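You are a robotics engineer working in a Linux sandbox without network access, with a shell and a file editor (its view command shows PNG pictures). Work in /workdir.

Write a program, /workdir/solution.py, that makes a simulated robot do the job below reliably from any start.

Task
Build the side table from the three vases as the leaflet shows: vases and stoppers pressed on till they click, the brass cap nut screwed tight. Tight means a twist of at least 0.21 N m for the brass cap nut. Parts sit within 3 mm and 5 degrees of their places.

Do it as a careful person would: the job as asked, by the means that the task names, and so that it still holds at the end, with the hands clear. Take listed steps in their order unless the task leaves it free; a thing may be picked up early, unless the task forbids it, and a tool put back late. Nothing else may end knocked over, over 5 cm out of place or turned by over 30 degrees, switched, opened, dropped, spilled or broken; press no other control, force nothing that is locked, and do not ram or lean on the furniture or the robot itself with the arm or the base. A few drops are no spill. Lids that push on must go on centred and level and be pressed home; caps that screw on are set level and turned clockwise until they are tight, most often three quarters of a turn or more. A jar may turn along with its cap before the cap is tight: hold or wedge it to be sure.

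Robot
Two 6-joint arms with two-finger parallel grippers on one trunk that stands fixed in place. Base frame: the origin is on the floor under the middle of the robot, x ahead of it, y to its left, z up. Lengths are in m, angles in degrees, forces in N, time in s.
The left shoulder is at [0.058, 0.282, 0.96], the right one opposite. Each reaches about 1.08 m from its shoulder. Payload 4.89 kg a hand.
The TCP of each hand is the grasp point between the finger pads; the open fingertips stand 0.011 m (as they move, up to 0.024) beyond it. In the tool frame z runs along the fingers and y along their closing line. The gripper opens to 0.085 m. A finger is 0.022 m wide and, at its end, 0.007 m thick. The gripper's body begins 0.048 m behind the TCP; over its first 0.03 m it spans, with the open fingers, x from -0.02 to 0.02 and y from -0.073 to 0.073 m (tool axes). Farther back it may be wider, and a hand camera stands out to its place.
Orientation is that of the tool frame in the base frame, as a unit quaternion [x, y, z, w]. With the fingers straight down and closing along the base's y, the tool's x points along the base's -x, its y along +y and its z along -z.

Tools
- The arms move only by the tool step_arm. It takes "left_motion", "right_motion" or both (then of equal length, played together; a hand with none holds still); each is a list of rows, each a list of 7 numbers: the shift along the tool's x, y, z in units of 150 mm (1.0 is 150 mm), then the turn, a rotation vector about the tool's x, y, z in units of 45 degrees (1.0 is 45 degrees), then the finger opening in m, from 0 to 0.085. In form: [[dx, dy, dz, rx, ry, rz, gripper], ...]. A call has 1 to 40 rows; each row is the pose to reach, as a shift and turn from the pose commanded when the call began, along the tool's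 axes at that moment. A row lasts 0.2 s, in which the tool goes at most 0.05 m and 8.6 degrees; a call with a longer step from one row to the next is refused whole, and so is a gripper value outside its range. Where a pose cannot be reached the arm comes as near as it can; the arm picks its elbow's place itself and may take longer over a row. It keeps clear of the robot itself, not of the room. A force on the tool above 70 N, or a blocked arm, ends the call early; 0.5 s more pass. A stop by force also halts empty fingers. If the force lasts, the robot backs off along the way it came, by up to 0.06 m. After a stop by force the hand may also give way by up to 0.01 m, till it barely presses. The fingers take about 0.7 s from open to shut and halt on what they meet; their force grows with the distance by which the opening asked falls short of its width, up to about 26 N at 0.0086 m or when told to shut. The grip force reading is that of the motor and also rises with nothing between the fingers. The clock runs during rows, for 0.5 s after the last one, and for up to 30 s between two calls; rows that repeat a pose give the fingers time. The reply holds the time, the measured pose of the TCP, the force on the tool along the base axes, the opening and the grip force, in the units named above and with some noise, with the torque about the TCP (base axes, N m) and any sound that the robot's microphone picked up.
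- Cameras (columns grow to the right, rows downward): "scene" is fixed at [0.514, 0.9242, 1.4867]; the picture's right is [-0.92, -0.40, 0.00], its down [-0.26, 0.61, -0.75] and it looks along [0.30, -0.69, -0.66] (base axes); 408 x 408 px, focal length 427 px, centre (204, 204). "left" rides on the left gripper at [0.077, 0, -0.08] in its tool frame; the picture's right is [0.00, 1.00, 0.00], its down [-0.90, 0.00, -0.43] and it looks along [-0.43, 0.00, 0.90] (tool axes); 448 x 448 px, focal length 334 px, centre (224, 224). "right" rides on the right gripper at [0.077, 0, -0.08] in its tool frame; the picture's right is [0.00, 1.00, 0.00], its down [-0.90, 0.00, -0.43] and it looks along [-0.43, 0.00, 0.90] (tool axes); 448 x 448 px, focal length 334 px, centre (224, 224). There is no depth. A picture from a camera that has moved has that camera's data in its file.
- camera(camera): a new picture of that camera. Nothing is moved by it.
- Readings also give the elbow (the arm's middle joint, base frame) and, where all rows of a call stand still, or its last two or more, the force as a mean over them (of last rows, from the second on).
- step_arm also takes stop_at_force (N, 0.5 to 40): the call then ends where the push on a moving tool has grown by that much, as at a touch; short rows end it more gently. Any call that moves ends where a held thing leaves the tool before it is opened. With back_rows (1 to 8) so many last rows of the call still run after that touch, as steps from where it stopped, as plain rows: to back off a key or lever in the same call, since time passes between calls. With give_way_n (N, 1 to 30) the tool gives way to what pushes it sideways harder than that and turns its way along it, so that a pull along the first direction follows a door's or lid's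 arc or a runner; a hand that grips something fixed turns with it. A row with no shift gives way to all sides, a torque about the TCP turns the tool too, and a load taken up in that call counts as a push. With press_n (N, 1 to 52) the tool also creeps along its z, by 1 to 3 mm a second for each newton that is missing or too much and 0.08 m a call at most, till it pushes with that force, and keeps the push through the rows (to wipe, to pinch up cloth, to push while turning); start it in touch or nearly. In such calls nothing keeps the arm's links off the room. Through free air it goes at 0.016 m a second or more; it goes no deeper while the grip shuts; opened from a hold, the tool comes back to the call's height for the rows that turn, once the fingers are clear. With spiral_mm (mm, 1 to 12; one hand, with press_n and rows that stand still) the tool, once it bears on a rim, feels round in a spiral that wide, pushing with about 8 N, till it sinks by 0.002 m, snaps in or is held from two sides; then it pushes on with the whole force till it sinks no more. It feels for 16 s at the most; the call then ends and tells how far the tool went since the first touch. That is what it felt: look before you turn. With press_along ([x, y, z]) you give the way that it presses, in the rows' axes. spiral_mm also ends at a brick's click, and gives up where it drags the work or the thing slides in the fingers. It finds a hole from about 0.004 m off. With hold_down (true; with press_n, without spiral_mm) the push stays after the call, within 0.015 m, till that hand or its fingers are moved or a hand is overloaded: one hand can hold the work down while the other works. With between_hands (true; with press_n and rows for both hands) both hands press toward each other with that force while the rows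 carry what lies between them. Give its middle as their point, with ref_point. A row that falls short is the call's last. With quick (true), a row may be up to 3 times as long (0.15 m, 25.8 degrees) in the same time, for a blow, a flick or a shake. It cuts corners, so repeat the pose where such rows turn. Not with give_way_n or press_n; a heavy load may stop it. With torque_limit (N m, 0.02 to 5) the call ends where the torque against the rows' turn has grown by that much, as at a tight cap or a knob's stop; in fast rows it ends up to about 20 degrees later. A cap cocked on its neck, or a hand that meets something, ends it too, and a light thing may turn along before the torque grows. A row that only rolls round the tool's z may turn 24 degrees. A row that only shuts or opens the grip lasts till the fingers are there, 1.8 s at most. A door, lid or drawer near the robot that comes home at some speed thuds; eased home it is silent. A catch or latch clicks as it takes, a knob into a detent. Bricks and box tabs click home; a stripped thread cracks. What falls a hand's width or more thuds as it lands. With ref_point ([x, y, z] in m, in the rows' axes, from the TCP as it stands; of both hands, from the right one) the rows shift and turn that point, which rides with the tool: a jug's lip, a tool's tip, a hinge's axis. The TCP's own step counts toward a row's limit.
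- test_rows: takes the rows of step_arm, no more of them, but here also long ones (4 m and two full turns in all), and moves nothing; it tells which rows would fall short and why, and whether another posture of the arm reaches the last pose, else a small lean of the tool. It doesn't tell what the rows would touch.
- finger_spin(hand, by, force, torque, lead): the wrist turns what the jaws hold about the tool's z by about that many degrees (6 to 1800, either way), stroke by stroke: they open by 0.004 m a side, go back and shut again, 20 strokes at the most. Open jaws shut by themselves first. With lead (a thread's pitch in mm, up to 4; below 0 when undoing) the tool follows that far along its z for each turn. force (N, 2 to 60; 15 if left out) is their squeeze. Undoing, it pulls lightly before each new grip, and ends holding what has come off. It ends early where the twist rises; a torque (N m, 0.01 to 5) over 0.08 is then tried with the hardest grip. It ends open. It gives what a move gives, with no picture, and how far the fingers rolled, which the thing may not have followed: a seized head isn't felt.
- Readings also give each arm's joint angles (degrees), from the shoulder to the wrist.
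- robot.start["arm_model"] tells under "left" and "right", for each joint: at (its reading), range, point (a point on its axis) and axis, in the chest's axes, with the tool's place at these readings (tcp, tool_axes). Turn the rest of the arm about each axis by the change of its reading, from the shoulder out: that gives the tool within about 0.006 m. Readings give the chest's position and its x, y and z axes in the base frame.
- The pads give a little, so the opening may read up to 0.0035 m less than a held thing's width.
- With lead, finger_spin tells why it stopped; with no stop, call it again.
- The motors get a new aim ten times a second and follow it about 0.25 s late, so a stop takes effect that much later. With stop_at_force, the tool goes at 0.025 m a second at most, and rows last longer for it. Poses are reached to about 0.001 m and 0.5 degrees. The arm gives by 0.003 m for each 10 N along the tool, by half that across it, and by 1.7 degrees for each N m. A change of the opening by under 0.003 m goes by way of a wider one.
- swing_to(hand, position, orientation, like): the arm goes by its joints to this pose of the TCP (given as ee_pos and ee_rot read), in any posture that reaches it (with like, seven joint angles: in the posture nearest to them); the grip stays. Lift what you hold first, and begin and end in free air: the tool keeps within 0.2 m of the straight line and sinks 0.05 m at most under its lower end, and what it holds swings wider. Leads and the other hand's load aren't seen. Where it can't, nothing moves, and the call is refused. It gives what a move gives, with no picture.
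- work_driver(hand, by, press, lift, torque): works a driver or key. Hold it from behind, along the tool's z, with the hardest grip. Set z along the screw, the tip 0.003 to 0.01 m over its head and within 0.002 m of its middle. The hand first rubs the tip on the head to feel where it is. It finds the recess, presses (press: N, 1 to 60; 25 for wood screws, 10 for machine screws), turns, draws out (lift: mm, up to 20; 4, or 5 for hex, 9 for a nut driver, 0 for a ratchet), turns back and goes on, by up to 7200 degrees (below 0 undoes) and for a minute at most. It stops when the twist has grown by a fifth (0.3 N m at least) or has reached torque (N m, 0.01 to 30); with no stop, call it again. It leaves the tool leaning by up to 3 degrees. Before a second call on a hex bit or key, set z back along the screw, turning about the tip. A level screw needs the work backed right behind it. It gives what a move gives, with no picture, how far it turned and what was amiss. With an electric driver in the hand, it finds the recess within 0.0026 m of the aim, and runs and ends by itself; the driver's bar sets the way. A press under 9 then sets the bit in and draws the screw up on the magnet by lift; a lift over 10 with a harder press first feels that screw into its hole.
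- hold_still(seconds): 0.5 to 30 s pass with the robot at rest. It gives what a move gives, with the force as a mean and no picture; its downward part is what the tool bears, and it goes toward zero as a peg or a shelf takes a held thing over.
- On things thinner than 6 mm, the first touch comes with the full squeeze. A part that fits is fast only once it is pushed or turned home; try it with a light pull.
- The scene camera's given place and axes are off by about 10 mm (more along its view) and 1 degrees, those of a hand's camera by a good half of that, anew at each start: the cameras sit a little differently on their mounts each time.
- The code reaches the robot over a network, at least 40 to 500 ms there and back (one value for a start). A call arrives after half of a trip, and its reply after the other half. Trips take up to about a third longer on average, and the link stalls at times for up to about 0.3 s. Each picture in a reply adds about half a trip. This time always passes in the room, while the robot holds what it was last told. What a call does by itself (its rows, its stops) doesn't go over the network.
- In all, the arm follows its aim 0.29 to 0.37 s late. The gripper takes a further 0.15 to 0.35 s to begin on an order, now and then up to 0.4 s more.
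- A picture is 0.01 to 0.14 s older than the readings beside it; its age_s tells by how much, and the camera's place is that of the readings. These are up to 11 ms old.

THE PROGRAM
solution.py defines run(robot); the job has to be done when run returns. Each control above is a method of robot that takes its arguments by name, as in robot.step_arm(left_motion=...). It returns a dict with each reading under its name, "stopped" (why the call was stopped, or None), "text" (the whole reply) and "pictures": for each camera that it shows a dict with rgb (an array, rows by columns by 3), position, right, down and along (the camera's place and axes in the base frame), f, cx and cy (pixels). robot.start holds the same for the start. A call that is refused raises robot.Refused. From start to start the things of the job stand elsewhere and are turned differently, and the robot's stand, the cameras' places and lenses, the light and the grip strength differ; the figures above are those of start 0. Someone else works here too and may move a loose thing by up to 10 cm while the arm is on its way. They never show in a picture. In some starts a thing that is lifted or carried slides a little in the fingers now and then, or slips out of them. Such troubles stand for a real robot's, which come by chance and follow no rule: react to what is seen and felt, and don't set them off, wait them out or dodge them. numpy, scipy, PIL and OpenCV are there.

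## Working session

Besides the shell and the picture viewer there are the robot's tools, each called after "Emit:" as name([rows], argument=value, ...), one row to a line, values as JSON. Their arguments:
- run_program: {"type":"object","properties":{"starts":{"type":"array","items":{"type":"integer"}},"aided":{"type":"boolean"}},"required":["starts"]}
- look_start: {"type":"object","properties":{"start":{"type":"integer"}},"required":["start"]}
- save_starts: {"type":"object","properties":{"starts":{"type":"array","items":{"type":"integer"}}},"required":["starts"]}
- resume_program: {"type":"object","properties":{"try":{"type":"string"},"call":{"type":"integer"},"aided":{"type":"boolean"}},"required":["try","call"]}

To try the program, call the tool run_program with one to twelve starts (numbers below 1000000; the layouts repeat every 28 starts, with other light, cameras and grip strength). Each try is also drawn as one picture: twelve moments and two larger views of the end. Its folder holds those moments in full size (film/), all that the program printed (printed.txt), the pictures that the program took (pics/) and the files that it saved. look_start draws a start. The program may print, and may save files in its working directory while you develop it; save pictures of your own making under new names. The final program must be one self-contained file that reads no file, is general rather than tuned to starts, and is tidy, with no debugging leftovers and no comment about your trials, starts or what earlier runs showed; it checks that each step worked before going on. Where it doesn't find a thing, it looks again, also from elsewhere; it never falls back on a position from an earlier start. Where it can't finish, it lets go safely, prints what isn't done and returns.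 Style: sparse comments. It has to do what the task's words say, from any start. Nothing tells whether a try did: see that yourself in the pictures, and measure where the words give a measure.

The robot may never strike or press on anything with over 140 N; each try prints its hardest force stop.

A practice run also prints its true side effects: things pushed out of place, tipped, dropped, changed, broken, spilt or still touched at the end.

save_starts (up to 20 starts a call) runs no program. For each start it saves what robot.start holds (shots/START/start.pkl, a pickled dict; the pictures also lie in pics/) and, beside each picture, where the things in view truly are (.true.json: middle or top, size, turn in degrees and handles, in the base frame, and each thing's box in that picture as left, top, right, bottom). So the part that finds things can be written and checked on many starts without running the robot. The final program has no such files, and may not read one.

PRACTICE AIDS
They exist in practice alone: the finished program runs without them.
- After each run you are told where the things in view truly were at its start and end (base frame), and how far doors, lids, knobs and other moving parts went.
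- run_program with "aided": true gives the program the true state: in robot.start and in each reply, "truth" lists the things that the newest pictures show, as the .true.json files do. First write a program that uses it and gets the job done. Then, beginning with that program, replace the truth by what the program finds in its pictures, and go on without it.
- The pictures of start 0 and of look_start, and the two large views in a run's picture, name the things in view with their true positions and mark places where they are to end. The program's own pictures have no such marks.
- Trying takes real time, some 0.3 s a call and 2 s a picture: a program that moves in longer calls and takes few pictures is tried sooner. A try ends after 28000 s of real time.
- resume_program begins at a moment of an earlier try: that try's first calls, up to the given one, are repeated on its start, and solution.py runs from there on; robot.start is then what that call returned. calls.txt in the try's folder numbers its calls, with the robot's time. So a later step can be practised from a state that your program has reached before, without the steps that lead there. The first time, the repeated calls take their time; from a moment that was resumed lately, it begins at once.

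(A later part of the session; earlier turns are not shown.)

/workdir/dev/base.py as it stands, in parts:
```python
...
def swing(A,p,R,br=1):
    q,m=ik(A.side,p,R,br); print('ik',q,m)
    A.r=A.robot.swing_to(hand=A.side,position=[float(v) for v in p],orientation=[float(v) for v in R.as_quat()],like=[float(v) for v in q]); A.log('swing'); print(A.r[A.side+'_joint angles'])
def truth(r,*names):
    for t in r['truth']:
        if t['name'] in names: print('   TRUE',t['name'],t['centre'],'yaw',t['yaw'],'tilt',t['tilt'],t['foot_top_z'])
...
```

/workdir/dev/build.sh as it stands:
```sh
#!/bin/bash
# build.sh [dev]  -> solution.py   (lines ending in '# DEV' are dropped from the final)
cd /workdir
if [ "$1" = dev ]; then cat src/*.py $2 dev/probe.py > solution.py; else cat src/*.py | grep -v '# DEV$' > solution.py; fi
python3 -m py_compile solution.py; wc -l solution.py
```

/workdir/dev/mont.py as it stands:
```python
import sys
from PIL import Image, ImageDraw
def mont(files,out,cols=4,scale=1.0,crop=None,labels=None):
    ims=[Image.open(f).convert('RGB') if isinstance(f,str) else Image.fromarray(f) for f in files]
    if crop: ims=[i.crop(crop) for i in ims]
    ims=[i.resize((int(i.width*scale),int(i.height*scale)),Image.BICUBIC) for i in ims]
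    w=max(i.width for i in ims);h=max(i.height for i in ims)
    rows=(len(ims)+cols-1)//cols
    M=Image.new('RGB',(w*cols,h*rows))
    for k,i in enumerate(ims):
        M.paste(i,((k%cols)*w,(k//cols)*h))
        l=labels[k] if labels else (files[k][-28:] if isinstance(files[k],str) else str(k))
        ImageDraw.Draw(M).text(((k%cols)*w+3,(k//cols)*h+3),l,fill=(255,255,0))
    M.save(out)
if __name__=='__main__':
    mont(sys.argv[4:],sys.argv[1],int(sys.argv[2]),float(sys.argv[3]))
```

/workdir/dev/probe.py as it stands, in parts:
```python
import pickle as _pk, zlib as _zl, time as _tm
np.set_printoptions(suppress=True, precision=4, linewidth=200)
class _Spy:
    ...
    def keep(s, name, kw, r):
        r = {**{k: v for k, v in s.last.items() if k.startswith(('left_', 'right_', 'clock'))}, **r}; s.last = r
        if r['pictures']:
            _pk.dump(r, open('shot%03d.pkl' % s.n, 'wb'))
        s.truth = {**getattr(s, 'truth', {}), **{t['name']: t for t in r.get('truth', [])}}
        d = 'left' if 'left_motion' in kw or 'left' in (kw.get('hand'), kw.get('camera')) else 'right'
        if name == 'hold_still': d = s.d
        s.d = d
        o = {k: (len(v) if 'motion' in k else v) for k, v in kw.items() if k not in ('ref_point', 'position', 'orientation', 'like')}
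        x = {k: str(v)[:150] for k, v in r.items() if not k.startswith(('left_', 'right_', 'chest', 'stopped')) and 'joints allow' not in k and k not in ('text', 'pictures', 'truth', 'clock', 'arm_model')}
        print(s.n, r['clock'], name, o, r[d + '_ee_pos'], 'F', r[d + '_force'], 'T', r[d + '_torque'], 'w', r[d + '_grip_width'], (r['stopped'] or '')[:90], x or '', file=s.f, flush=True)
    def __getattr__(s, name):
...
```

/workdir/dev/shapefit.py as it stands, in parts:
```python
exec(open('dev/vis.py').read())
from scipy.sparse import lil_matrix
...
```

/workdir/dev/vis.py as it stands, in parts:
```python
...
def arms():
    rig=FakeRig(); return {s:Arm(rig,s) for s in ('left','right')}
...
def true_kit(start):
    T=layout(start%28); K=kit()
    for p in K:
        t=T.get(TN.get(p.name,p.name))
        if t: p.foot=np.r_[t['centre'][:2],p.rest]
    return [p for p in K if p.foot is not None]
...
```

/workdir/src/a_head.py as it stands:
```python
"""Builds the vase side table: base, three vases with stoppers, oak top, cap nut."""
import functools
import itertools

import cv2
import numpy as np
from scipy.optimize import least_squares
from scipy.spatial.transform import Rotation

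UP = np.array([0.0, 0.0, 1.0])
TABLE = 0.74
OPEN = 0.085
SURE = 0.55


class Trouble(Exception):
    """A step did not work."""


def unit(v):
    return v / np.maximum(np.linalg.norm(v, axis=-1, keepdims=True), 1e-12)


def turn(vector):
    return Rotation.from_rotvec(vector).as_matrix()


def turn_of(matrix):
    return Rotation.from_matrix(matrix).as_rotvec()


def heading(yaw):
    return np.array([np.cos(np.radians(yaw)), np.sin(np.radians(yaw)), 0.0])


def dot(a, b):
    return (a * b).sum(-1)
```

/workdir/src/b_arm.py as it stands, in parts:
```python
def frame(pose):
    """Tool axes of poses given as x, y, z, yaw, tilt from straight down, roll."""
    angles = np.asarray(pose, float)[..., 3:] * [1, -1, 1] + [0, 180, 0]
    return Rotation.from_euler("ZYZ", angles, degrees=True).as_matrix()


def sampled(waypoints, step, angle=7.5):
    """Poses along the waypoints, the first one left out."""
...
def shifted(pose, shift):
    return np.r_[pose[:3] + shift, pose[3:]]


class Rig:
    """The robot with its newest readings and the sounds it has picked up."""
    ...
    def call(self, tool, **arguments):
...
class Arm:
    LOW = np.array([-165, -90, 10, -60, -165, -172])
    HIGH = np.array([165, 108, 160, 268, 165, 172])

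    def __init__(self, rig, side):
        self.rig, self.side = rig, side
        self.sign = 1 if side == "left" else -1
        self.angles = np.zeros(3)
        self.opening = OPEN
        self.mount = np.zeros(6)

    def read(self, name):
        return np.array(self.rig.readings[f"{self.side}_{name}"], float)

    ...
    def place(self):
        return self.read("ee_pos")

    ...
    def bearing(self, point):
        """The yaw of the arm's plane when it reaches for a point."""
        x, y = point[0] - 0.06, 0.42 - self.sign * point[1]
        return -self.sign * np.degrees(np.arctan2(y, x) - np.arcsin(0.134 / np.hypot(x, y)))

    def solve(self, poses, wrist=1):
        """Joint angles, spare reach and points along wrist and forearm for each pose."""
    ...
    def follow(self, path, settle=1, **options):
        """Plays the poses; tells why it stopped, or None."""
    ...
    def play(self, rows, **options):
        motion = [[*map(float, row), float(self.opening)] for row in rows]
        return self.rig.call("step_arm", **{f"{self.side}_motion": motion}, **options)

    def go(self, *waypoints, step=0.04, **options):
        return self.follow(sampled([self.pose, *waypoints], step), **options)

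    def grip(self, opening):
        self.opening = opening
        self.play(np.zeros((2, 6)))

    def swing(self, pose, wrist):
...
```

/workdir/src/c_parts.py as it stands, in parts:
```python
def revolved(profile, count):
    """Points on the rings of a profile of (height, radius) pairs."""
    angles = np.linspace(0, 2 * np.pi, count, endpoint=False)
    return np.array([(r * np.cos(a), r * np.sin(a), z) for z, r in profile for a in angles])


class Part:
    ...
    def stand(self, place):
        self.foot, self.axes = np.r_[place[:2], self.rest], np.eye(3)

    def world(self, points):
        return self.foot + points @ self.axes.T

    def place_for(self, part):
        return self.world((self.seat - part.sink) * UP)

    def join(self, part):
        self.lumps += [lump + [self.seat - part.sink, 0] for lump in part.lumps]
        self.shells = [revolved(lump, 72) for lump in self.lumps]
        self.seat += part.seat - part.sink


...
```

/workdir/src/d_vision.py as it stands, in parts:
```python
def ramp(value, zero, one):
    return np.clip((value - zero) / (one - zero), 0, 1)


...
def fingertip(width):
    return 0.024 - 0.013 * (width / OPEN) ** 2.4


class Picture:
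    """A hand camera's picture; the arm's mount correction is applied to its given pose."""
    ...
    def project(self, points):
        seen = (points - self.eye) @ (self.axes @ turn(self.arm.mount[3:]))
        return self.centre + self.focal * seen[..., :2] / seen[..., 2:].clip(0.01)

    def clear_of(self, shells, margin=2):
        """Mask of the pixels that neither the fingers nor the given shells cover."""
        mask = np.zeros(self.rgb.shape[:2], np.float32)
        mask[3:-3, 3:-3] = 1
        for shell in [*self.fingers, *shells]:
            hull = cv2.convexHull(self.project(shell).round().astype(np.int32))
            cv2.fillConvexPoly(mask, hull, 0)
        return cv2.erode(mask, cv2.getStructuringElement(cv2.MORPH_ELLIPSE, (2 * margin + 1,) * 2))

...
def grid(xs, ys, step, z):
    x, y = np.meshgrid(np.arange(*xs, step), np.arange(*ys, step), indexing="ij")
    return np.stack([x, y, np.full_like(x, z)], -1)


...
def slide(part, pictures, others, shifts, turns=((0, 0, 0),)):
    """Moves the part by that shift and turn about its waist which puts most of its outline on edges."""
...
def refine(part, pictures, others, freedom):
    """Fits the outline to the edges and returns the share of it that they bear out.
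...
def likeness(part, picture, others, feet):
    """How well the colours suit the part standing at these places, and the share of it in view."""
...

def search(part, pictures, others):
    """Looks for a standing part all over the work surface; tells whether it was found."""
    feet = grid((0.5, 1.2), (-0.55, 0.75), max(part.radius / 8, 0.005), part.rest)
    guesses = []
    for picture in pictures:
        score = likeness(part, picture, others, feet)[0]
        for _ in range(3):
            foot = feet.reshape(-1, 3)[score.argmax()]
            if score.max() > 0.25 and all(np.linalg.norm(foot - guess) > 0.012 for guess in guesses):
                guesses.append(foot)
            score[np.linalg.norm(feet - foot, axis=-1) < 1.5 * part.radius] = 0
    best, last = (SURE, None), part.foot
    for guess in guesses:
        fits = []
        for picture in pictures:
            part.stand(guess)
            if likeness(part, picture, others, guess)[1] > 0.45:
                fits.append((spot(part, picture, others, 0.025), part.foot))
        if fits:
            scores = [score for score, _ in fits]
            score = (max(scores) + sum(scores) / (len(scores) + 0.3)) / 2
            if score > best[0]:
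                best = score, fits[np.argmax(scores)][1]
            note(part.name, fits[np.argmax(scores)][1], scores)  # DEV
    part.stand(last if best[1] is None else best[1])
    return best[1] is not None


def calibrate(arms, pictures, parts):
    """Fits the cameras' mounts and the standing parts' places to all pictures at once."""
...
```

```bash
cd /workdir && python3 - <<'E'
s=open('src/b_arm.py').read()
s=s.replace("""    LOW = np.array([-165, -90, 10, -60, -165, -172])
    HIGH = np.array([165, 108, 160, 268, 165, 172])
""","""    LOW = np.array([-100, -90, 10, -60, 25, -173])
    HIGH = np.array([62, 100, 148, 265, 142, 173])
""")
s=s.replace("""        self.mount = np.zeros(6)
""","""        self.mount = np.zeros(6)
        self.held = self.held_foot = self.held_axes = None
""")
s=s.replace("""        return self.rig.call("step_arm", **{f"{self.side}_motion": motion}, **options)
""","""        reply = self.rig.call("step_arm", **{f"{self.side}_motion": motion}, **options)
        if self.held:
            part = self.held
            part.foot, part.axes = self.place + self.axes @ self.held_foot, self.axes @ self.held_axes
            if self.width < 0.5 * part.girth:
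                self.held = None
                raise Trouble(f"the {part.name} slipped out of the fingers")
        return reply
""")
s=s.replace("""    def grip(self, opening):
        self.opening = opening
        self.play(np.zeros((2, 6)))
""","""    def nudge(self, shift, **options):
        return self.play([np.r_[shift @ self.axes / 0.15, 0, 0, 0]] * 4, **options)

    def rest(self, seconds=0.6):
        \"\"\"The mean force on the tool at rest.\"\"\"
        self.rig.call("hold_still", seconds=seconds)
        return self.read("force")

    def grip(self, opening):
        self.opening, self.held = opening, None
        self.play(np.zeros((2, 6)))

    def take(self, part):
        self.held = part
        self.held_foot, self.held_axes = (part.foot - self.place) @ self.axes, self.axes.T @ part.axes

    def carrying(self, foot, yaw=None):
        \"\"\"The pose that holds the carried part upright with its foot at this place.\"\"\"
        angles = np.r_[self.angles[0] if yaw is None else yaw, self.angles[1:]]
        axes = frame(np.r_[foot, angles])
        axes = turn(np.cross(axes @ self.held_axes[:, 2], UP)) @ axes
        upright = Rotation.from_matrix(axes).as_euler("ZYZ", degrees=True) * [1, -1, 1] + [0, 180, 0]
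        return np.r_[foot - axes @ self.held_foot, angles + (upright - angles + 180) % 360 - 180]

    def picture(self):
        return Picture(self, self.rig.call("camera", camera=self.side)["pictures"][self.side])
""")
open('src/b_arm.py','w').write(s)
s=open('src/d_vision.py').read()
s=s.replace("""            if likeness(part, picture, others, guess)[1] > 0.45:
""","""            if likeness(part, picture, others, guess)[1] > 0.45 and picture.shows(part.world(part.seat * UP)):
""")
s=s.replace("""    def clear_of(self""","""    def shows(self, point):
        return (np.abs(self.project(point) - self.centre) < self.centre).all()

    def clear_of(self""")
s=s.replace('''def search(part, pictures, others):
    """Looks for a standing part all over the work surface; tells whether it was found."""''','''def search(part, pictures, others, near):
    """Looks for a standing part all over the work surface; tells whether it was found."""''')
s=s.replace("""(len(scores) + 0.3)) / 2
""","""(len(scores) + 0.3)) / 2
            score -= 0.1 * ramp(np.linalg.norm(guess[:2] - near[:2]), 0.15, 0.6)
""")
open('src/d_vision.py','w').write(s)
E
cat > src/e_plan.py <<'E'
def hand_spheres(width):
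    """Spheres x, y, z, radius that cover the gripper and its camera, in the tool frame."""
    half, tip = width / 2, fingertip(width)
    side = np.array([(.005, half + .003, tip - .006, .007), (-.005, half + .003, tip - .006, .007),
                     (0, half + .005, tip - .022, .012), (0, half + .01, tip - .042, .015),
                     (0, .028 + half / 2, -.06, .026), (.08, .012, -.09, .03)])
    return np.r_[side, side * [1, -1, 1, 1], [(0, 0, -.09, .04), (0, 0, -.135, .047), (0, 0, -.19, .047)]]


def grasp_pose(part, foot, yaw, tilt, roll):
    """The pose whose pads meet the part at its waist, with the fingertips clear of what is below."""
    pose = np.r_[foot + part.waist * UP, yaw, tilt, roll]
    return shifted(pose, -(0.019 if part.waist < 0.02 else 0.008) * frame(pose)[:, 2])


def view_pose(target, distance, yaw, tilt, roll):
    pose = np.r_[target, yaw, tilt, roll]
    return shifted(pose, -frame(pose) @ (CAMERA + distance * GAZE))


class Room:
    """The known things, and the choice of poses and routes that keep clear of them."""

    def __init__(self, arms, tower):
        self.arms, self.tower = arms, tower
        self.parts = []

    def others(self, part):
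        return [other for other in self.parts if other is not part]

    def spheres(self, arm, poses, wrist, width):
        joints, spare, links = arm.solve(poses, wrist)
        local = hand_spheres(width)
        if arm.held:
            rim = revolved([(0, 0.5 * arm.held.radius), (arm.held.belly, arm.held.radius)], 10)
            local = np.r_[local, np.c_[arm.held_foot + rim @ arm.held_axes.T, np.zeros(len(rim))]]
        centres = poses[:, None, :3] + local[:, :3] @ frame(poses).transpose(0, 2, 1)
        return np.concatenate([centres, links], 1), np.r_[local[:, 3], [0.055] * links.shape[1]], joints, spare

    def cylinders(self, arm, ignore):
        """Upright cylinders x, y, radius, bottom, top round everything the arm must avoid."""
        found = []
        for part in self.parts:
            if part is not ignore and part is not arm.held:
                x, y, z = part.foot
                found += [(x, y, max(a[1], b[1]) + 0.001, z + a[0], z + b[0])
                          for lump in part.lumps for a, b in zip(lump, lump[1:])]
        # The leaflet stands behind the base and the top.
        x, y, _ = self.tower.foot
        found += [(x + 0.21, y + along, 0.06, TABLE, TABLE + 0.3) for along in np.arange(-0.05, 0.5, 0.08)]
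        other = self.arms[arm is self.arms[0]]
        centres, radii, *_ = self.spheres(other, other.pose[None], other.wrist, other.width)
        found += [(x, y, r, z - r, z + r) for (x, y, z), r in zip(centres[0], radii + 0.02)]
        return np.array(found)

    def risk(self, arm, poses, ignore=None, wrist=None, width=None):
        """A cost for each pose; BLOCKED or more means out of reach or in collision."""
        poses, wrist = np.array(poses, float), wrist or arm.wrist
        centres, radii, joints, spare = self.spheres(arm, poses.reshape(-1, 6), wrist, width or arm.width)
        cx, cy, cr, bottom, top = self.cylinders(arm, ignore).T
        x, y, z = centres.transpose(2, 0, 1)[..., None]
        aside, above = np.hypot(x - cx, y - cy) - cr, np.maximum(bottom - z, z - top)
        gaps = np.minimum(np.hypot(aside.clip(0), above.clip(0)).min(-1),
                          np.hypot((0.55 - x).clip(0), (z - TABLE).clip(0))[..., 0]) - radii
        joints[:, 4] *= wrist
        margin = np.minimum(joints - Arm.LOW, Arm.HIGH - joints).min(1)
        cost = (ramp(gaps, 0.03, 0) ** 2).sum(1) + ramp(spare, 0.04, 0.01) + ramp(margin, 8, 0)
        cost += 2 * BLOCKED * (ramp(gaps.min(1), 0.003, -0.003) + 10 * ((spare < 0.006) | (margin < 0)))
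        return cost.reshape(poses.shape[:-1])

    def best(self, arm, poses, **options):
        costs = self.risk(arm, poses, **options) + np.linspace(0, 0.5, len(poses))
        if costs.min() >= BLOCKED:
            raise Trouble(f"the {arm.side} arm has no clear pose")
        return np.array(poses[costs.argmin()], float)

    def route(self, arm, goal):
        start = arm.pose
        routes = [[goal]]
        for rise, back in itertools.product((0, 0.06, 0.13, 0.22), (2, self.tower.foot[0], 0.65, 0.55)):
            high = max(start[2], goal[2]) + rise
            a, b = (np.r_[pose[:2], high, pose[3:]] for pose in (start, goal))
            near = [np.r_[min(pose[0], back), pose[1:]] for pose in (a, b)]
            for pose, far in zip(near, (a, b)):
                pose[3] += arm.bearing(pose) - arm.bearing(far)
            routes += [[a, *near, b, goal], [*near, goal]]
        costs = []
        for waypoints in routes:
            path = sampled([start, *waypoints], 0.025)
            steps = np.linalg.norm(np.diff([start, *path], axis=0) * [1, 1, 1, .002, .002, .002], axis=1)
            risk = self.risk(arm, path)
            away = np.minimum(steps.cumsum(), steps.sum() - steps.cumsum()) > 0.01
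            costs.append(steps @ (1 + 5 * risk) + 1e6 * (risk[away] >= BLOCKED).any())
        if min(costs) >= 1e6:
            raise Trouble(f"the {arm.side} arm has no clear route")
        return routes[np.argmin(costs)]

    def yaws(self, arm, place):
        return arm.bearing(place) + np.array(sorted(range(-100, 101, 5), key=abs))

    def grasp_yaw(self, part, foot, arm, tilt, roll):
        """The cost and the yaw of the best way to grip the part on the work surface."""
        yaws = self.yaws(arm, foot)
        poses = [[shifted(grasp_pose(part, foot, yaw, tilt, roll), rise * UP) for rise in (0, 0.05, 0.15)] for yaw in yaws]
        costs = self.risk(arm, poses, part, 1, wide(part)).sum(1) + np.linspace(0, 1.5, len(yaws))
        return costs.min(), yaws[costs.argmin()]

    def standoff(self, part, yaw):
        """Where the held part waits so that the hand's camera sees past it to the tower."""
        return self.tower.world((self.tower.seat + 0.035) * UP) - (0.075 + 0.6 * part.waist) * heading(yaw)

    def seat_yaw(self, part, arm, tilt, roll):
        """The cost and the yaw of the best way to bring the part onto the tower."""
        seat = self.tower.place_for(part)
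        yaws = self.yaws(arm, seat)
        poses = [[grasp_pose(part, foot, yaw, tilt, roll)
                  for foot in (seat + 0.012 * UP, seat + 0.05 * UP, self.standoff(part, yaw))] for yaw in yaws]
        costs = self.risk(arm, poses, part, 1, wide(part)).sum(1) + np.linspace(0, 1.5, len(yaws))
        return costs.min(), yaws[costs.argmin()]

    def stroke(self, nut, arm, tilt):
        """The first and last yaw of the longest clockwise stroke about the tower's axis."""
        seat = self.tower.place_for(nut)
        ends = []
        for way in (1, -1):
            yaws = arm.bearing(seat) + way * np.arange(0, 81, 2.5)
            poses = [grasp_pose(nut, seat + 0.012 * UP, yaw, tilt, 0) for yaw in yaws]
            free = np.cumprod(self.risk(arm, poses, nut, 1, wide(nut)) < BLOCKED).sum()
            ends.append(yaws[max(free - 2, 0)])
        return ends

    def plan(self, part, seat_costs):
        """The hold (arm, tilt, roll) to pick the part with, and a spot to pass it on at, if one is needed."""
        holds = [(arm, tilt, roll) for arm in self.arms for tilt in TILTS for roll in (180 * arm.sign, -180 * arm.sign)]
        picks = {hold: self.grasp_yaw(part, part.foot, *hold)[0] for hold in {*holds, *seat_costs}}
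        plans = [(picks[hold] + cost, hold, None) for hold, cost in seat_costs.items()]
        if min(cost for cost, *_ in plans) >= BLOCKED:
            first = min(holds, key=lambda hold: picks[hold] + abs(hold[1] - 45) / 10)
            for aside in grid((-0.12, 0.05), (-0.3, -0.1), 0.04, 0).reshape(-1, 3):
                spot = np.r_[max(self.tower.foot[0] + aside[0], 0.65), self.tower.foot[1] + aside[1], TABLE]
                if all(np.linalg.norm((other.foot - spot)[:2]) > other.radius + part.radius + 0.025
                       for other in self.others(part)):
                    onward = min(cost + self.grasp_yaw(part, spot, *hold)[0] if cost < BLOCKED else cost
                                 for hold, cost in seat_costs.items())
                    plans.append((picks[first] + self.grasp_yaw(part, spot, *first)[0] + onward, first, spot))
        cost, hold, spot = min(plans, key=lambda plan: plan[0])
        note('plan', part.name, round(cost, 1), hold[0].side, hold[1:], spot)  # DEV
        if cost >= BLOCKED:
            raise Trouble(f"no hand can get at the {part.name}")
        return hold, spot


E
python3 - <<'E'
s=open('/workdir/src/a_head.py').read()
s=s.replace("SURE = 0.55\n","""SURE = 0.55
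BLOCKED = 100
TILTS = (45, 38, 52, 30, 58, 20, 10)
CAMERA = np.array([0.077, 0.0, -0.08])
GAZE = np.array([-0.43, 0.0, 0.9])
""")
open('/workdir/src/a_head.py','w').write(s)
s=open('/workdir/src/e_plan.py').read()
s=s.replace("def grasp_pose(",'''def wide(part):
    return min(part.girth + 0.026, OPEN)


def grasp_pose(''',1)
open('/workdir/src/e_plan.py','w').write(s)
E
cat > dev/plantest.py <<'E'
exec(open('dev/vis.py').read())
def put(a,pose):
    a.rig.readings.update({a.side+'_ee_pos':pose[:3],a.side+'_ee_rot':Rotation.from_matrix(frame(pose)).as_quat(),a.side+'_grip_width':.085,a.side+'_joint angles':[0,0,0,0,0,90,0]}); a.angles=np.array(pose[3:],float)
def note(_,n,c,s,h,sp): print(f"{c:5.1f}{s[0]}{h[0]}{'+0-'[1-int(np.sign(h[1]))]}{'R' if sp is not None else ' '}",end=' ')
for s in range(28):
    A=arms(); K=true_kit(s)
    if len(K)<9: print(s,'incomplete'); continue
    put(A['left'],[.5,.6,1.15,30,0,0]); put(A['right'],[.5,-.5,1.1,-30,0,0])
    room=Room(list(A.values()),K[0]); room.parts=list(K); print('%2d'%s,end=' '); t=time.time()
    for p in K[1:]:
        try:
            if p.name=='cap nut':
                st={(a,t,0):-np.diff(room.stroke(p,a,t))[0] for a in room.arms for t in (10,15,20,25,30,35)}
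                print([int(v) for v in st.values()][:6],end='')
                room.plan(p,{h:1000/v if v>30 else BLOCKED for h,v in st.items()})
            elif p.name!='oak top':
                room.plan(p,{(a,t,r):room.seat_yaw(p,a,t,r)[0]+abs(t-45)/5 for a in room.arms for t in TILTS for r in (180,-180)})
        except Trouble as e: print('X',end='')
        K[0].join(p); room.parts.remove(p)
    print(round(time.time()-t))
E
python3 dev/plantest.py
```

```text
 0   0.5l45-    1.9l45-    0.5l45-    2.6l45-    0.5l45-    2.4l45-  [137, 145, 147, 150, 152, 152]  8.7l300  4
 1   0.5l45-    1.7r45-    0.5r45-    2.2r45+    0.5l45-    2.4r45-  [0, 60, 97, 115, 125, 135]  9.7l350  4
 2   0.5l45-    1.7r45-    0.5r45-    2.1r45-    0.5l45-    2.4l45-  [152, 152, 155, 155, 155, 155]  8.4l200  4
 3   0.6r45+    2.5l45-    0.6r45+    2.2r45+    0.5l45-    2.4l45-  [0, 47, 90, 110, 125, 130] 10.0l350  4
 4   0.5l45-    3.0r45+    0.5r45-    2.1r45-    0.5l45-    2.4l45-  [50, 102, 122, 135, 140, 145]  9.2l350  4
 5   0.6r45+    1.8r45+    0.5r45-    2.1r45-    0.5l45-    2.3l45-  [155, 155, 155, 155, 155, 155]  8.3l100  4
 6   0.5r45-    1.7r45-    0.5r45-    2.2r45+    0.5l45-    2.4r45-  [0, 80, 107, 125, 135, 140]  9.9l350  4
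 7   0.5r45-    2.3r45+    0.5r45-    3.1r45-    0.5l45-    2.4r45-  [0, 65, 100, 115, 130, 135]  9.7l350  4
 8   0.6l45+    1.8l45-    0.5l45-    2.2l45+    0.5l45-    2.3l45-  [155, 155, 155, 155, 155, 155]  8.3l100  4
 9   1.7r45+    2.9r45+    0.5r45-    2.2r45+    0.5l45-    2.3r45-  [155, 155, 155, 155, 155, 155]  8.5l250  4
10   0.5l45-    2.8r45+    0.5r45-    2.1r45-    0.5l45-    2.4r45-  [155, 155, 155, 155, 155, 155]  8.3l100  4
11   0.5r45-    1.7l45-    0.5r45-    2.2r45+    0.5l45-    2.3r45-  [142, 147, 150, 152, 155, 155]  8.6l300  4
12   0.6r45+    1.7r45-    0.5r45-    2.4r45+    0.5l45-    2.3r45-  [155, 155, 155, 155, 155, 155]  8.4l150  4
13   0.5l45-    4.3r45+    0.5l45-    2.1r45-    0.5l45-    2.4l45-  [110, 132, 142, 145, 147, 150]  8.9l300  4
14   0.5l45-    2.0r45+    0.5r45-    2.2r45+    0.5l45-    2.4l45-  [155, 155, 155, 155, 155, 155]  8.3l100  4
15   0.5r45-    1.7r45-    0.5l45-    2.2r45+    0.5l45-    2.4r45-  [105, 130, 140, 145, 147, 150]  8.9l300  4
16   0.5l45-    1.9l45+    0.9r45+    2.4l45-    0.5l45-    2.4l45-  [155, 155, 155, 155, 155, 155]  8.3l100  4
17   0.5r45-    2.2r45-    0.5l45-    2.1r45-    0.5l45-    2.4l45-  [155, 155, 155, 155, 155, 155]  8.3l100  4
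18   1.9r45+    1.7l45-    2.7r52+    2.3l45+    0.5l45-    2.5l45+  [0, 0, 50, 85, 105, 115] 11.0l350  4
19   0.5l45-    1.7l45-    0.5l45-    3.0l45+    0.5l45-    2.4l45-  [112, 135, 142, 145, 147, 150]  8.9l300  4
20   0.6r45+    4.3r38+    0.5r45-    2.1r45-    0.5l45-    2.4r45-  [155, 155, 155, 155, 155, 155]  8.3l100  4
21   0.5l45-    1.7r45-    0.5r45-    2.4r45-    0.5l45-    2.4l45-  [0, 85, 110, 125, 135, 140]  9.4l350  5
22   3.0r45+    2.4r45+    0.5r45-    2.1r45-    0.5l45-    2.4l45-  [155, 155, 155, 155, 155, 155]  8.3l100  4
23   0.5r45-    1.7l45-    0.5r45-    2.0r45-    0.5l45-    2.4l45-  [155, 155, 155, 155, 155, 155]  8.4l200  4
24   0.5l45-    1.9r45+    0.5r45-    2.1r45-    0.5l45-    2.4l45-  [155, 155, 155, 155, 155, 155]  8.3l100  4
25   5.0r52+    2.3l45-    0.5r45-    2.1r45-    0.5l45-    2.5r45+  [155, 155, 155, 155, 155, 155]  8.3l100  5
26   0.5r45-    1.7l45-    0.5r45-    2.2r45+    0.5l45-    2.3r45-  [145, 150, 152, 152, 155, 155]  8.5l200  5
27   0.5l45-    2.1r45+    0.5r45-    2.1r45-    0.5l45-    2.4l45-  [155, 155, 155, 155, 155, 155]  8.3l100  5
```

```bash
cd /workdir && cat > src/f_steps.py <<'E'
class Builder:
    def __init__(self, robot):
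        self.rig = Rig(robot)
        self.left, self.right = self.arms = Arm(self.rig, "left"), Arm(self.rig, "right")
        self.tower, *self.pressed, self.top, self.nut = self.kit = kit()
        self.room = Room(self.arms, self.tower)
        self.active = self.right
        self.todo = self.kit[1:]

    def build(self):
        self.survey()
        steps = [self.press_on] * len(self.pressed) + [self.lay_top, self.screw_nut]
        for part, step in zip(self.kit[1:], steps):
            for attempt in range(ATTEMPTS):
                try:
                    if attempt:
                        self.find(part)
                    step(part)
                    break
                except Trouble as trouble:
                    print(f"{part.name}: {trouble}")
                    note('TROUBLE', trouble)  # DEV
                    self.let_go()
            else:
                raise Trouble(f"gave up on the {part.name}")
            self.tower.join(part)
            self.room.parts.remove(part)
            self.todo.remove(part)

    # Getting about

    def travel(self, arm, goal):
        if arm.go(*self.room.route(arm, goal), step=0.03 if arm.held else 0.04):
            raise Trouble(f"the {arm.side} arm was stopped on its way")

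    def settle(self, arm, goal):
        arm.go(goal, step=0.02)
        if np.linalg.norm(arm.place - goal[:3]) > 0.0004 or np.linalg.norm(turn_of(arm.axes.T @ frame(goal))) > 0.003:
            arm.go(goal)

    def park(self, arm):
        place = np.array([0.52, 0.05 + 0.55 * arm.sign, 1.15])
        if arm.wrist < 0:
            self.turn_wrist(arm, 1)
        if np.linalg.norm(arm.place - place) > 0.03:
            roll = np.clip(arm.angles[2], -150, 150)
            self.travel(arm, np.r_[place, arm.bearing(place), 35, roll])

    def use(self, arm):
        self.active = arm
        self.park(self.arms[arm is self.left])

    def turn_wrist(self, arm, wrist):
        """Swings between the usual posture and the one that lets the hand lie level and low."""
        place = np.array([0.56, 0.52 * arm.sign, 1.1])
        poses = {1: np.r_[place, 10 * arm.sign, 60, -90], -1: np.r_[place, 10 * arm.sign, 86, 90]}
        if arm.wrist != wrist:
            self.travel(arm, poses[-wrist])
            arm.swing(poses[wrist], wrist)

    # Looking

    def view(self, arm, target, distance, tilt, roll, turns=(20, 30, 40, 10, 55, 0)):
        way = np.sign(roll) or arm.sign
        poses = [view_pose(target, distance + more, arm.bearing(target) + way * by, tilt, roll)
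                 for more in (0, 0.06, -0.05, 0.12) for by in turns]
        self.travel(arm, self.room.best(arm, poses))
        return arm.picture()

    def survey(self):
        """Finds all parts and learns how the hand cameras sit on their mounts."""
        pictures = [arm.picture() for arm in self.arms]
        for arm, y in ((self.left, 0.36), (self.right, -0.1)):
            arm.go(np.array([0.66, y, 1.2, 0, 0, 0]))
            pictures.append(arm.picture())
        middle = np.array([0.8, 0.2, TABLE])
        self.tower.stand(middle)
        self.gather([self.top, self.tower], pictures)
        for arm, aside in ((self.left, 0.1), (self.right, -0.25)):
            target = self.tower.foot + [0, aside, 0.02]
            for ahead, distance, tilt, roll in ((0, 0.42, 25, 0), (-0.03, 0.38, 10, 90), (0.05, 0.4, 70, 180), (0.03, 0.36, 40, 180)):
                with contextlib.suppress(Trouble):
                    pictures.append(self.view(arm, target + [ahead, 0, 0], distance, tilt, -roll))
            self.park(self.left)
        self.gather(self.kit, pictures)
        for part in self.kit:
            if part not in self.room.parts:
                part.stand(self.tower.foot + [0, 0.27 if part is self.top else -0.25, 0])
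                pictures += self.find(part)
                self.room.parts.append(part)
        misfit = calibrate(self.arms, pictures, self.kit)
        note('calibrated', misfit, [a.mount for a in self.arms], [off(p) for p in self.kit])  # DEV
        if misfit > 0.4:
            raise Trouble("the pictures do not agree with each other")

    def gather(self, parts, pictures):
        # Glare can turn any stopper white, so the white one is sought last.
        for part in sorted(parts, key=lambda part: (part.name == "white stopper", -part.radius)):
            if part not in self.room.parts and search(part, pictures, self.room.parts, self.tower.foot):
                self.room.parts.append(part)

    def find(self, part):
        """Looks for a part from one place after another; returns the pictures."""
        pictures, last = [], part.foot
        part.stand(last)
        for aside, tilt, roll in (((0, 0), 45, 180), ((0, 0), 10, 90), ((0, -0.15), 50, 180), ((0, 0.15), 50, 180),
                                  ((-0.12, 0), 10, 90), ((0.1, -0.3), 60, 180), ((0, 0.3), 30, 90)):
            target = np.r_[last[:2] + aside, part.rest]
            arm = self.left if target[1] > 0.15 else self.right
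            with contextlib.suppress(Trouble):
                self.use(arm)
                self.turn_wrist(arm, 1)
                pictures.append(self.view(arm, target, 0.42, tilt, roll if arm.angles[2] > 0 else -roll))
                if len(pictures) > 1 and search(part, pictures, self.room.others(part), last):
                    return pictures
        raise Trouble(f"the {part.name} is nowhere to be seen standing")

    def follow_part(self, picture, part):
        """Fits a waiting part where it was last seen; returns how far off that was."""
        last = part.foot
        sure = spot(part, picture, self.room.others(part), 0.012)
        note('spot', part.name, round(sure, 2), off(part))  # DEV
        part.stand(part.foot if sure > SURE else last)
        if sure <= SURE:
            raise Trouble("it is not where it was")
        return np.linalg.norm(part.foot - last)

    def follow_tower(self, pictures):
        tower, others = self.tower, self.room.others(self.tower)
        last = tower.foot
        for attempt in range(2):
            tower.stand(tower.foot)
            slide(tower, pictures, others, grid((-0.008, 0.008), (-0.008, 0.008), 0.001, 0))
            sure = refine(tower, pictures, others, np.diag([0.01, 0.01, 0.0002, 0.001, 0.001, 0])[:5])
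            note('tower', round(sure, 2), off(tower), tower.world(tower.seat * UP))  # DEV
            if sure > 0.45:
                return np.linalg.norm(tower.foot - last)
            tower.stand(last)
            if attempt or not search(tower, pictures, others, last):
                raise Trouble("the base is not where it was")

    def measure_hold(self, arm, pictures):
        """Fits the held part in the pictures; returns how far its foot was from where it was thought to be."""
        part, others = arm.held, self.room.others(arm.held)
        last, across = part.foot, arm.axes[:, 1]
        if part is self.top:
            slide(part, pictures, others, grid((-0.03, 0.03), (-0.03, 0.03), 0.001, 0))
            freedom = np.diag([0.01, 0.01, 0.001, 0.01, 0.01, 0])[:5]
        else:
            ahead = unit(np.cross(across, UP))
            shifts = [a * ahead - b * UP for a in np.linspace(-0.012, 0.012, 41) for b in np.linspace(-0.002, 0.012, 8)]
            slide(part, pictures, others, shifts, np.outer(np.linspace(-0.2, 0.2, 31 if part.waist > 0.05 else 7), across))
            freedom = np.array([[*0.005 * ahead, 0, 0, 0], [*0.001 * across, 0, 0, 0], [*0.002 * UP, 0, 0, 0],
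                                [0, 0, 0, *0.03 * across], [0, 0, 0, *0.005 * ahead]])
        sure = refine(part, pictures, others, freedom)
        note('hold', part.name, round(sure, 2), 'moved', (part.foot - last) * 1000, 'tilt', np.degrees(part.axes[:2, 2]), off(part))  # DEV
        if sure < 0.4:
            raise Trouble("it cannot be made out in the fingers")
        arm.take(part)
        return np.linalg.norm((part.foot - last)[:2])

    # Picking up and putting down

    def close_on(self, arm, part):
        arm.grip(0)
        if abs(arm.width - part.girth) > 0.004:
            raise Trouble("the fingers did not close on it")
        arm.take(part)

    def pick(self, part, hold):
        arm = hold[0]
        self.use(arm)
        self.turn_wrist(arm, 1)
        angles = self.room.grasp_yaw(part, part.foot, *hold)[1], *hold[1:]
        arm.opening = wide(part)
        self.travel(arm, grasp_pose(part, part.foot + 0.09 * UP, *angles))
        self.follow_part(arm.picture(), part)
        for rise in (0.045, 0, 0):
            if arm.go(grasp_pose(part, part.foot + rise * UP, *angles), step=0.01, stop_at_force=5):
                raise Trouble("the hand met something on its way down")
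            self.follow_part(arm.picture(), part)
            if np.linalg.norm(grasp_pose(part, part.foot, *angles)[:3] - arm.place) < 0.001:
                break
        self.close_on(arm, part)
        arm.go(shifted(arm.pose, 0.03 * UP), step=0.01)

    def put_down(self, arm, spot, yaw):
        part = arm.held
        self.travel(arm, arm.carrying(spot + 0.03 * UP, yaw))
        with contextlib.suppress(Trouble):
            if part is not self.top:
                self.measure_hold(arm, [arm.picture()])
        arm.go(arm.carrying(spot + 0.02 * UP), arm.carrying(spot - 0.004 * UP), step=0.003, stop_at_force=2)
        self.release(arm, part)
        part.stand(spot)

    def release(self, arm, part):
        arm.grip(wide(part))
        away = -0.07 * heading(arm.angles[0]) if part is self.top else 0.06 * UP
        arm.go(shifted(arm.pose, away), step=0.02)

    def fetch(self, part, seat_costs):
        """Gets the part into a hand that can fit it; returns that arm."""
        hold, spot = self.room.plan(part, seat_costs)
        if spot is not None:
            self.home = part.foot
            self.pick(part, hold)
            self.put_down(hold[0], spot, self.room.grasp_yaw(part, spot, *hold)[1])
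            self.park(hold[0])
            hold, spot = self.room.plan(part, seat_costs)
        self.home = part.foot
        self.pick(part, hold)
        return hold[0]

    def let_go(self):
        """Puts back what is held and takes the hand out of the way."""
        arm = self.active
        if arm.held:
            arm.go(shifted(arm.pose, 0.04 * UP), step=0.01)
            yaw = 0 if arm.held is self.top else self.room.grasp_yaw(arm.held, self.home, arm, *arm.angles[1:])[1]
            self.put_down(arm, self.home, yaw)
        else:
            arm.grip(min(max(arm.opening, arm.width + 0.02), OPEN))
            away = -0.07 * heading(arm.angles[0]) if arm.wrist < 0 else 0.08 * UP
            arm.go(shifted(arm.pose, away), step=0.02)

    # Fitting

    def line_up(self, arm, cameras, gap):
        """Brings the held part over the tower's axis, until a fresh look shows it there."""
        for _ in range(4):
            self.settle(arm, arm.carrying(self.tower.place_for(arm.held) + gap * UP))
            if self.measure_hold(arm, [camera.picture() for camera in cameras]) < 0.001:
                return
        raise Trouble("it keeps moving in the fingers")

    def height_over(self, part):
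        return part.foot[2] - self.tower.place_for(part)[2]

    def press_on(self, part):
        holds = itertools.product(self.arms, TILTS, (180, -180))
        seats = {hold: self.room.seat_yaw(part, *hold) for hold in holds}
        arm = self.fetch(part, {(arm, tilt, roll): cost + abs(tilt - 45) / 5 + (arm is not self.active)
                                + abs(roll - arm.angles[2]) / 500 for (arm, tilt, roll), (cost, _) in seats.items()})
        for _ in range(3):
            yaw = self.room.seat_yaw(part, arm, *arm.angles[1:])[1]
            self.travel(arm, arm.carrying(self.room.standoff(part, yaw), yaw))
            picture = arm.picture()
            self.measure_hold(arm, [picture])
            if self.follow_tower([picture]) < 0.01:
                break
        self.line_up(arm, [arm], 0.026)
        self.rig.sounds = ""
        arm.go(arm.carrying(self.tower.place_for(part) - 0.006 * UP), step=0.003, stop_at_force=5)
        for _ in range(12):
            limit = 12 if self.height_over(part) > 0.01 else 22
            if "snap" in self.rig.sounds or arm.read("force")[2] > limit:
                break
            arm.nudge(-0.003 * UP)
        note('pressed', self.rig.sounds, self.height_over(part), off(part))  # DEV
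        if "snap" not in self.rig.sounds:
            raise Trouble("it did not click home")
        self.release(arm, part)

    def observe(self, target, heights):
        """Points the right hand's camera at a place on or over the tower."""
        poses = [view_pose(target, distance, self.right.bearing(target) + by, tilt, 180 * np.sign(by))
                 for distance, tilt in heights for by in (20, 30, -15, 40, -25)]
        self.travel(self.right, self.room.best(self.right, poses))

    def lay_top(self, top):
        left, right = self.arms

        def rim(out):
            return np.r_[top.foot + [-0.112 - out, 0, top.waist + 0.002], 0, 86, 90]

        self.use(left)
        self.turn_wrist(left, -1)
        left.opening = wide(top)
        self.travel(left, rim(0.07))
        self.observe(top.foot, [(0.45, 75), (0.5, 80), (0.4, 70), (0.55, 85)])
        for out in (0.04, 0, 0):
            if self.follow_part(right.picture(), top) < 0.002 and np.linalg.norm(left.place - rim(0)[:3]) < 0.003:
                break
            if left.go(rim(out), step=0.01, stop_at_force=4):
                raise Trouble("the hand met something on its way in")
        self.home = top.foot
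        self.close_on(left, top)
        left.go(shifted(left.pose, 0.04 * UP), step=0.01)
        self.observe(self.tower.place_for(top), [(0.3, 82), (0.33, 85), (0.36, 88)])
        self.follow_tower([right.picture()])
        seat = self.tower.place_for(top)
        self.travel(left, self.room.best(left, [left.carrying(seat + 0.05 * UP, left.bearing(seat) - by) for by in (10, 20, 0, 30)]))
        self.measure_hold(left, [right.picture()])
        self.line_up(left, [right], 0.03)
        left.go(left.carrying(seat - 0.004 * UP), step=0.002, stop_at_force=2)
        self.measure_hold(left, [right.picture()])
        note('top', self.height_over(top), off(top))  # DEV
        if self.height_over(top) > 0.004:
            raise Trouble("it did not go over the stud")
        self.release(left, top)
        self.turn_wrist(left, 1)

    def screw_nut(self, nut):
        left, right = self.arms
        self.use(left)
        strokes = {tilt: self.room.stroke(nut, left, tilt) for tilt in (15, 20, 25, 30, 35)}
        self.fetch(nut, {(left, tilt, 0): 2000 / max(first - last, 1) + tilt / 20 for tilt, (first, last) in strokes.items()})
        tilt = min(strokes, key=lambda tilt: abs(tilt - left.angles[1]))
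        first, last = strokes[tilt]
        seat = self.tower.place_for(nut)
        self.travel(left, left.carrying(seat + 0.035 * UP, max(last, left.bearing(seat) - 20)))
        self.observe(seat, [(0.3, 82), (0.33, 85), (0.36, 88)])
        pictures = [left.picture(), right.picture()]
        self.measure_hold(left, pictures)
        self.follow_tower(pictures)
        self.line_up(left, self.arms, 0.016)
        self.park(right)
        left.go(left.carrying(self.tower.place_for(nut)), step=0.002, stop_at_force=3)
        left.nudge(-0.002 * UP)
        note('nut down', self.height_over(nut), off(nut))  # DEV
        self.tighten(left, nut, tilt, first, last)
        self.release(left, nut)
        self.park(left)

    def twist(self, arm):
        """The torque about the tower's axis with which the nut resists being turned clockwise."""
        lever = arm.place - self.tower.place_for(self.nut)
        return (arm.read("torque") + np.cross(lever, arm.read("force")))[2]

    def tighten(self, arm, nut, tilt, first, last):
        seat = self.tower.place_for(nut)
        height, turned = 0.0077, 0
        while turned < 3300:
            yaw = arm.angles[0]
            goal = nut.foot - PITCH * (yaw - last) / 360 * UP
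            count = int((yaw - last) / 7.5) + 1
            path = [arm.carrying(np.r_[seat[:2], z], angle)
                    for z, angle in np.linspace([nut.foot[2], yaw], [goal[2], last], count + 1)[1:]]
            stopped = arm.follow(np.array(path), settle=0, torque_limit=0.25)
            turned += yaw - arm.angles[0]
            height = max(0.0077 - PITCH * turned / 360, 0)
            note('stroke', turned, self.twist(arm), off(nut))  # DEV
            if stopped:
                while arm.angles[0] > last - 3:
                    arm.follow(np.array([arm.carrying(nut.foot, arm.angles[0] - 1.5)] * 2))
                    arm.rest(1)
                    note('twist', self.twist(arm), off(nut))  # DEV
                    if self.twist(arm) > 0.28:
                        return
            arm.grip(nut.girth + 0.014)
            yaws = np.linspace(arm.angles[0], first, int((first - arm.angles[0]) / 7.5) + 2)
            arm.follow(np.array([grasp_pose(nut, seat + height * UP, angle, tilt, 0) for angle in yaws[1:]]))
            self.settle(arm, grasp_pose(nut, seat + height * UP, first, tilt, 0))
            nut.foot, nut.axes = seat + height * UP, np.eye(3)
            self.close_on(arm, nut)
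            if turned < 400:
                arm.nudge(-0.002 * UP)
        raise Trouble("it does not get tight")


def run(robot):
    builder = Builder(robot)
    try:
        builder.build()
        print("The side table is built.")
    except Trouble as trouble:
        print(f"Stopped: {trouble}. Not fitted: {', '.join(part.name for part in builder.todo)}.")
E
sed -i 's/^BLOCKED = 100/BLOCKED = 100\nATTEMPTS = 5\nPITCH = 0.00125/; s/^import functools/import contextlib\nimport functools/' src/a_head.py
cat >> dev/probe.py <<'E'
def off(p):
    t = _spy.truth.get({'base': 'round table base', 'oak top': 'oak table top', 'cap nut': 'brass cap nut'}.get(p.name, p.name))
    if not t: return np.round(p.foot, 4).tolist()
    h = 0.046 if p.name == 'base' else max(l[:, 0].max() for l in p.lumps)
    return 'err', np.round((p.world(h / 2 * UP) - t['centre']) * 1000, 1).tolist(), t['tilt'], t['yaw']
E
sed -i 's/precision=4, linewidth/precision=4, linewidth/' dev/probe.py; dev/build.sh dev
```

```text
1091 solution.py
```

Emit:
run_program(starts=[2], aided=true)

```text
start 2: the program ran to its end; ended at 522 s after 252 calls; force stops 0; side effects: none; picture: runs/018_start2/film.png
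truly, at the start (base frame, m): round table base middle [0.794, 0.219, 0.763], turned -86.0 degrees; oak table top middle [0.75, 0.5, 0.796], turned -90.0 degrees; white vase middle [0.929, 0.021, 0.806], turned -76.0 degrees; white stopper middle [0.645, -0.055, 0.762], turned -124.0 degrees; teal vase middle [0.914, -0.145, 0.799], turned 43.0 degrees; teal stopper middle [0.743, -0.086, 0.762], turned 78.0 degrees; yellow vase middle [0.763, 0.04, 0.792], turned -90.0 degrees; yellow stopper middle [0.649, -0.188, 0.764], turned 6.0 degrees; brass cap nut middle [0.645, 0.066, 0.748], turned 119.0 degrees
truly, at the end (base frame, m): round table base middle [0.794, 0.218, 0.763], turned -86.0 degrees; oak table top middle [0.794, 0.219, 1.163], turned -105.0 degrees; white vase middle [0.794, 0.218, 0.834], turned -61.0 degrees; white stopper middle [0.794, 0.218, 0.908], turned -112.0 degrees; teal vase middle [0.794, 0.218, 0.971], turned 67.0 degrees; teal stopper middle [0.794, 0.218, 1.037], turned 95.0 degrees; yellow vase middle [0.794, 0.218, 1.094], turned -80.0 degrees; brass cap nut middle [0.645, 0.066, 0.748], turned 119.0 degrees
white vase: it is not where it was
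white vase: it is not where it was
cap nut: it is not where it was
cap nut: it is not where it was
cap nut: it is not where it was
cap nut: it is not where it was
cap nut: it is not where it was
Stopped: gave up on the cap nut. Not fitted: cap nut.
```

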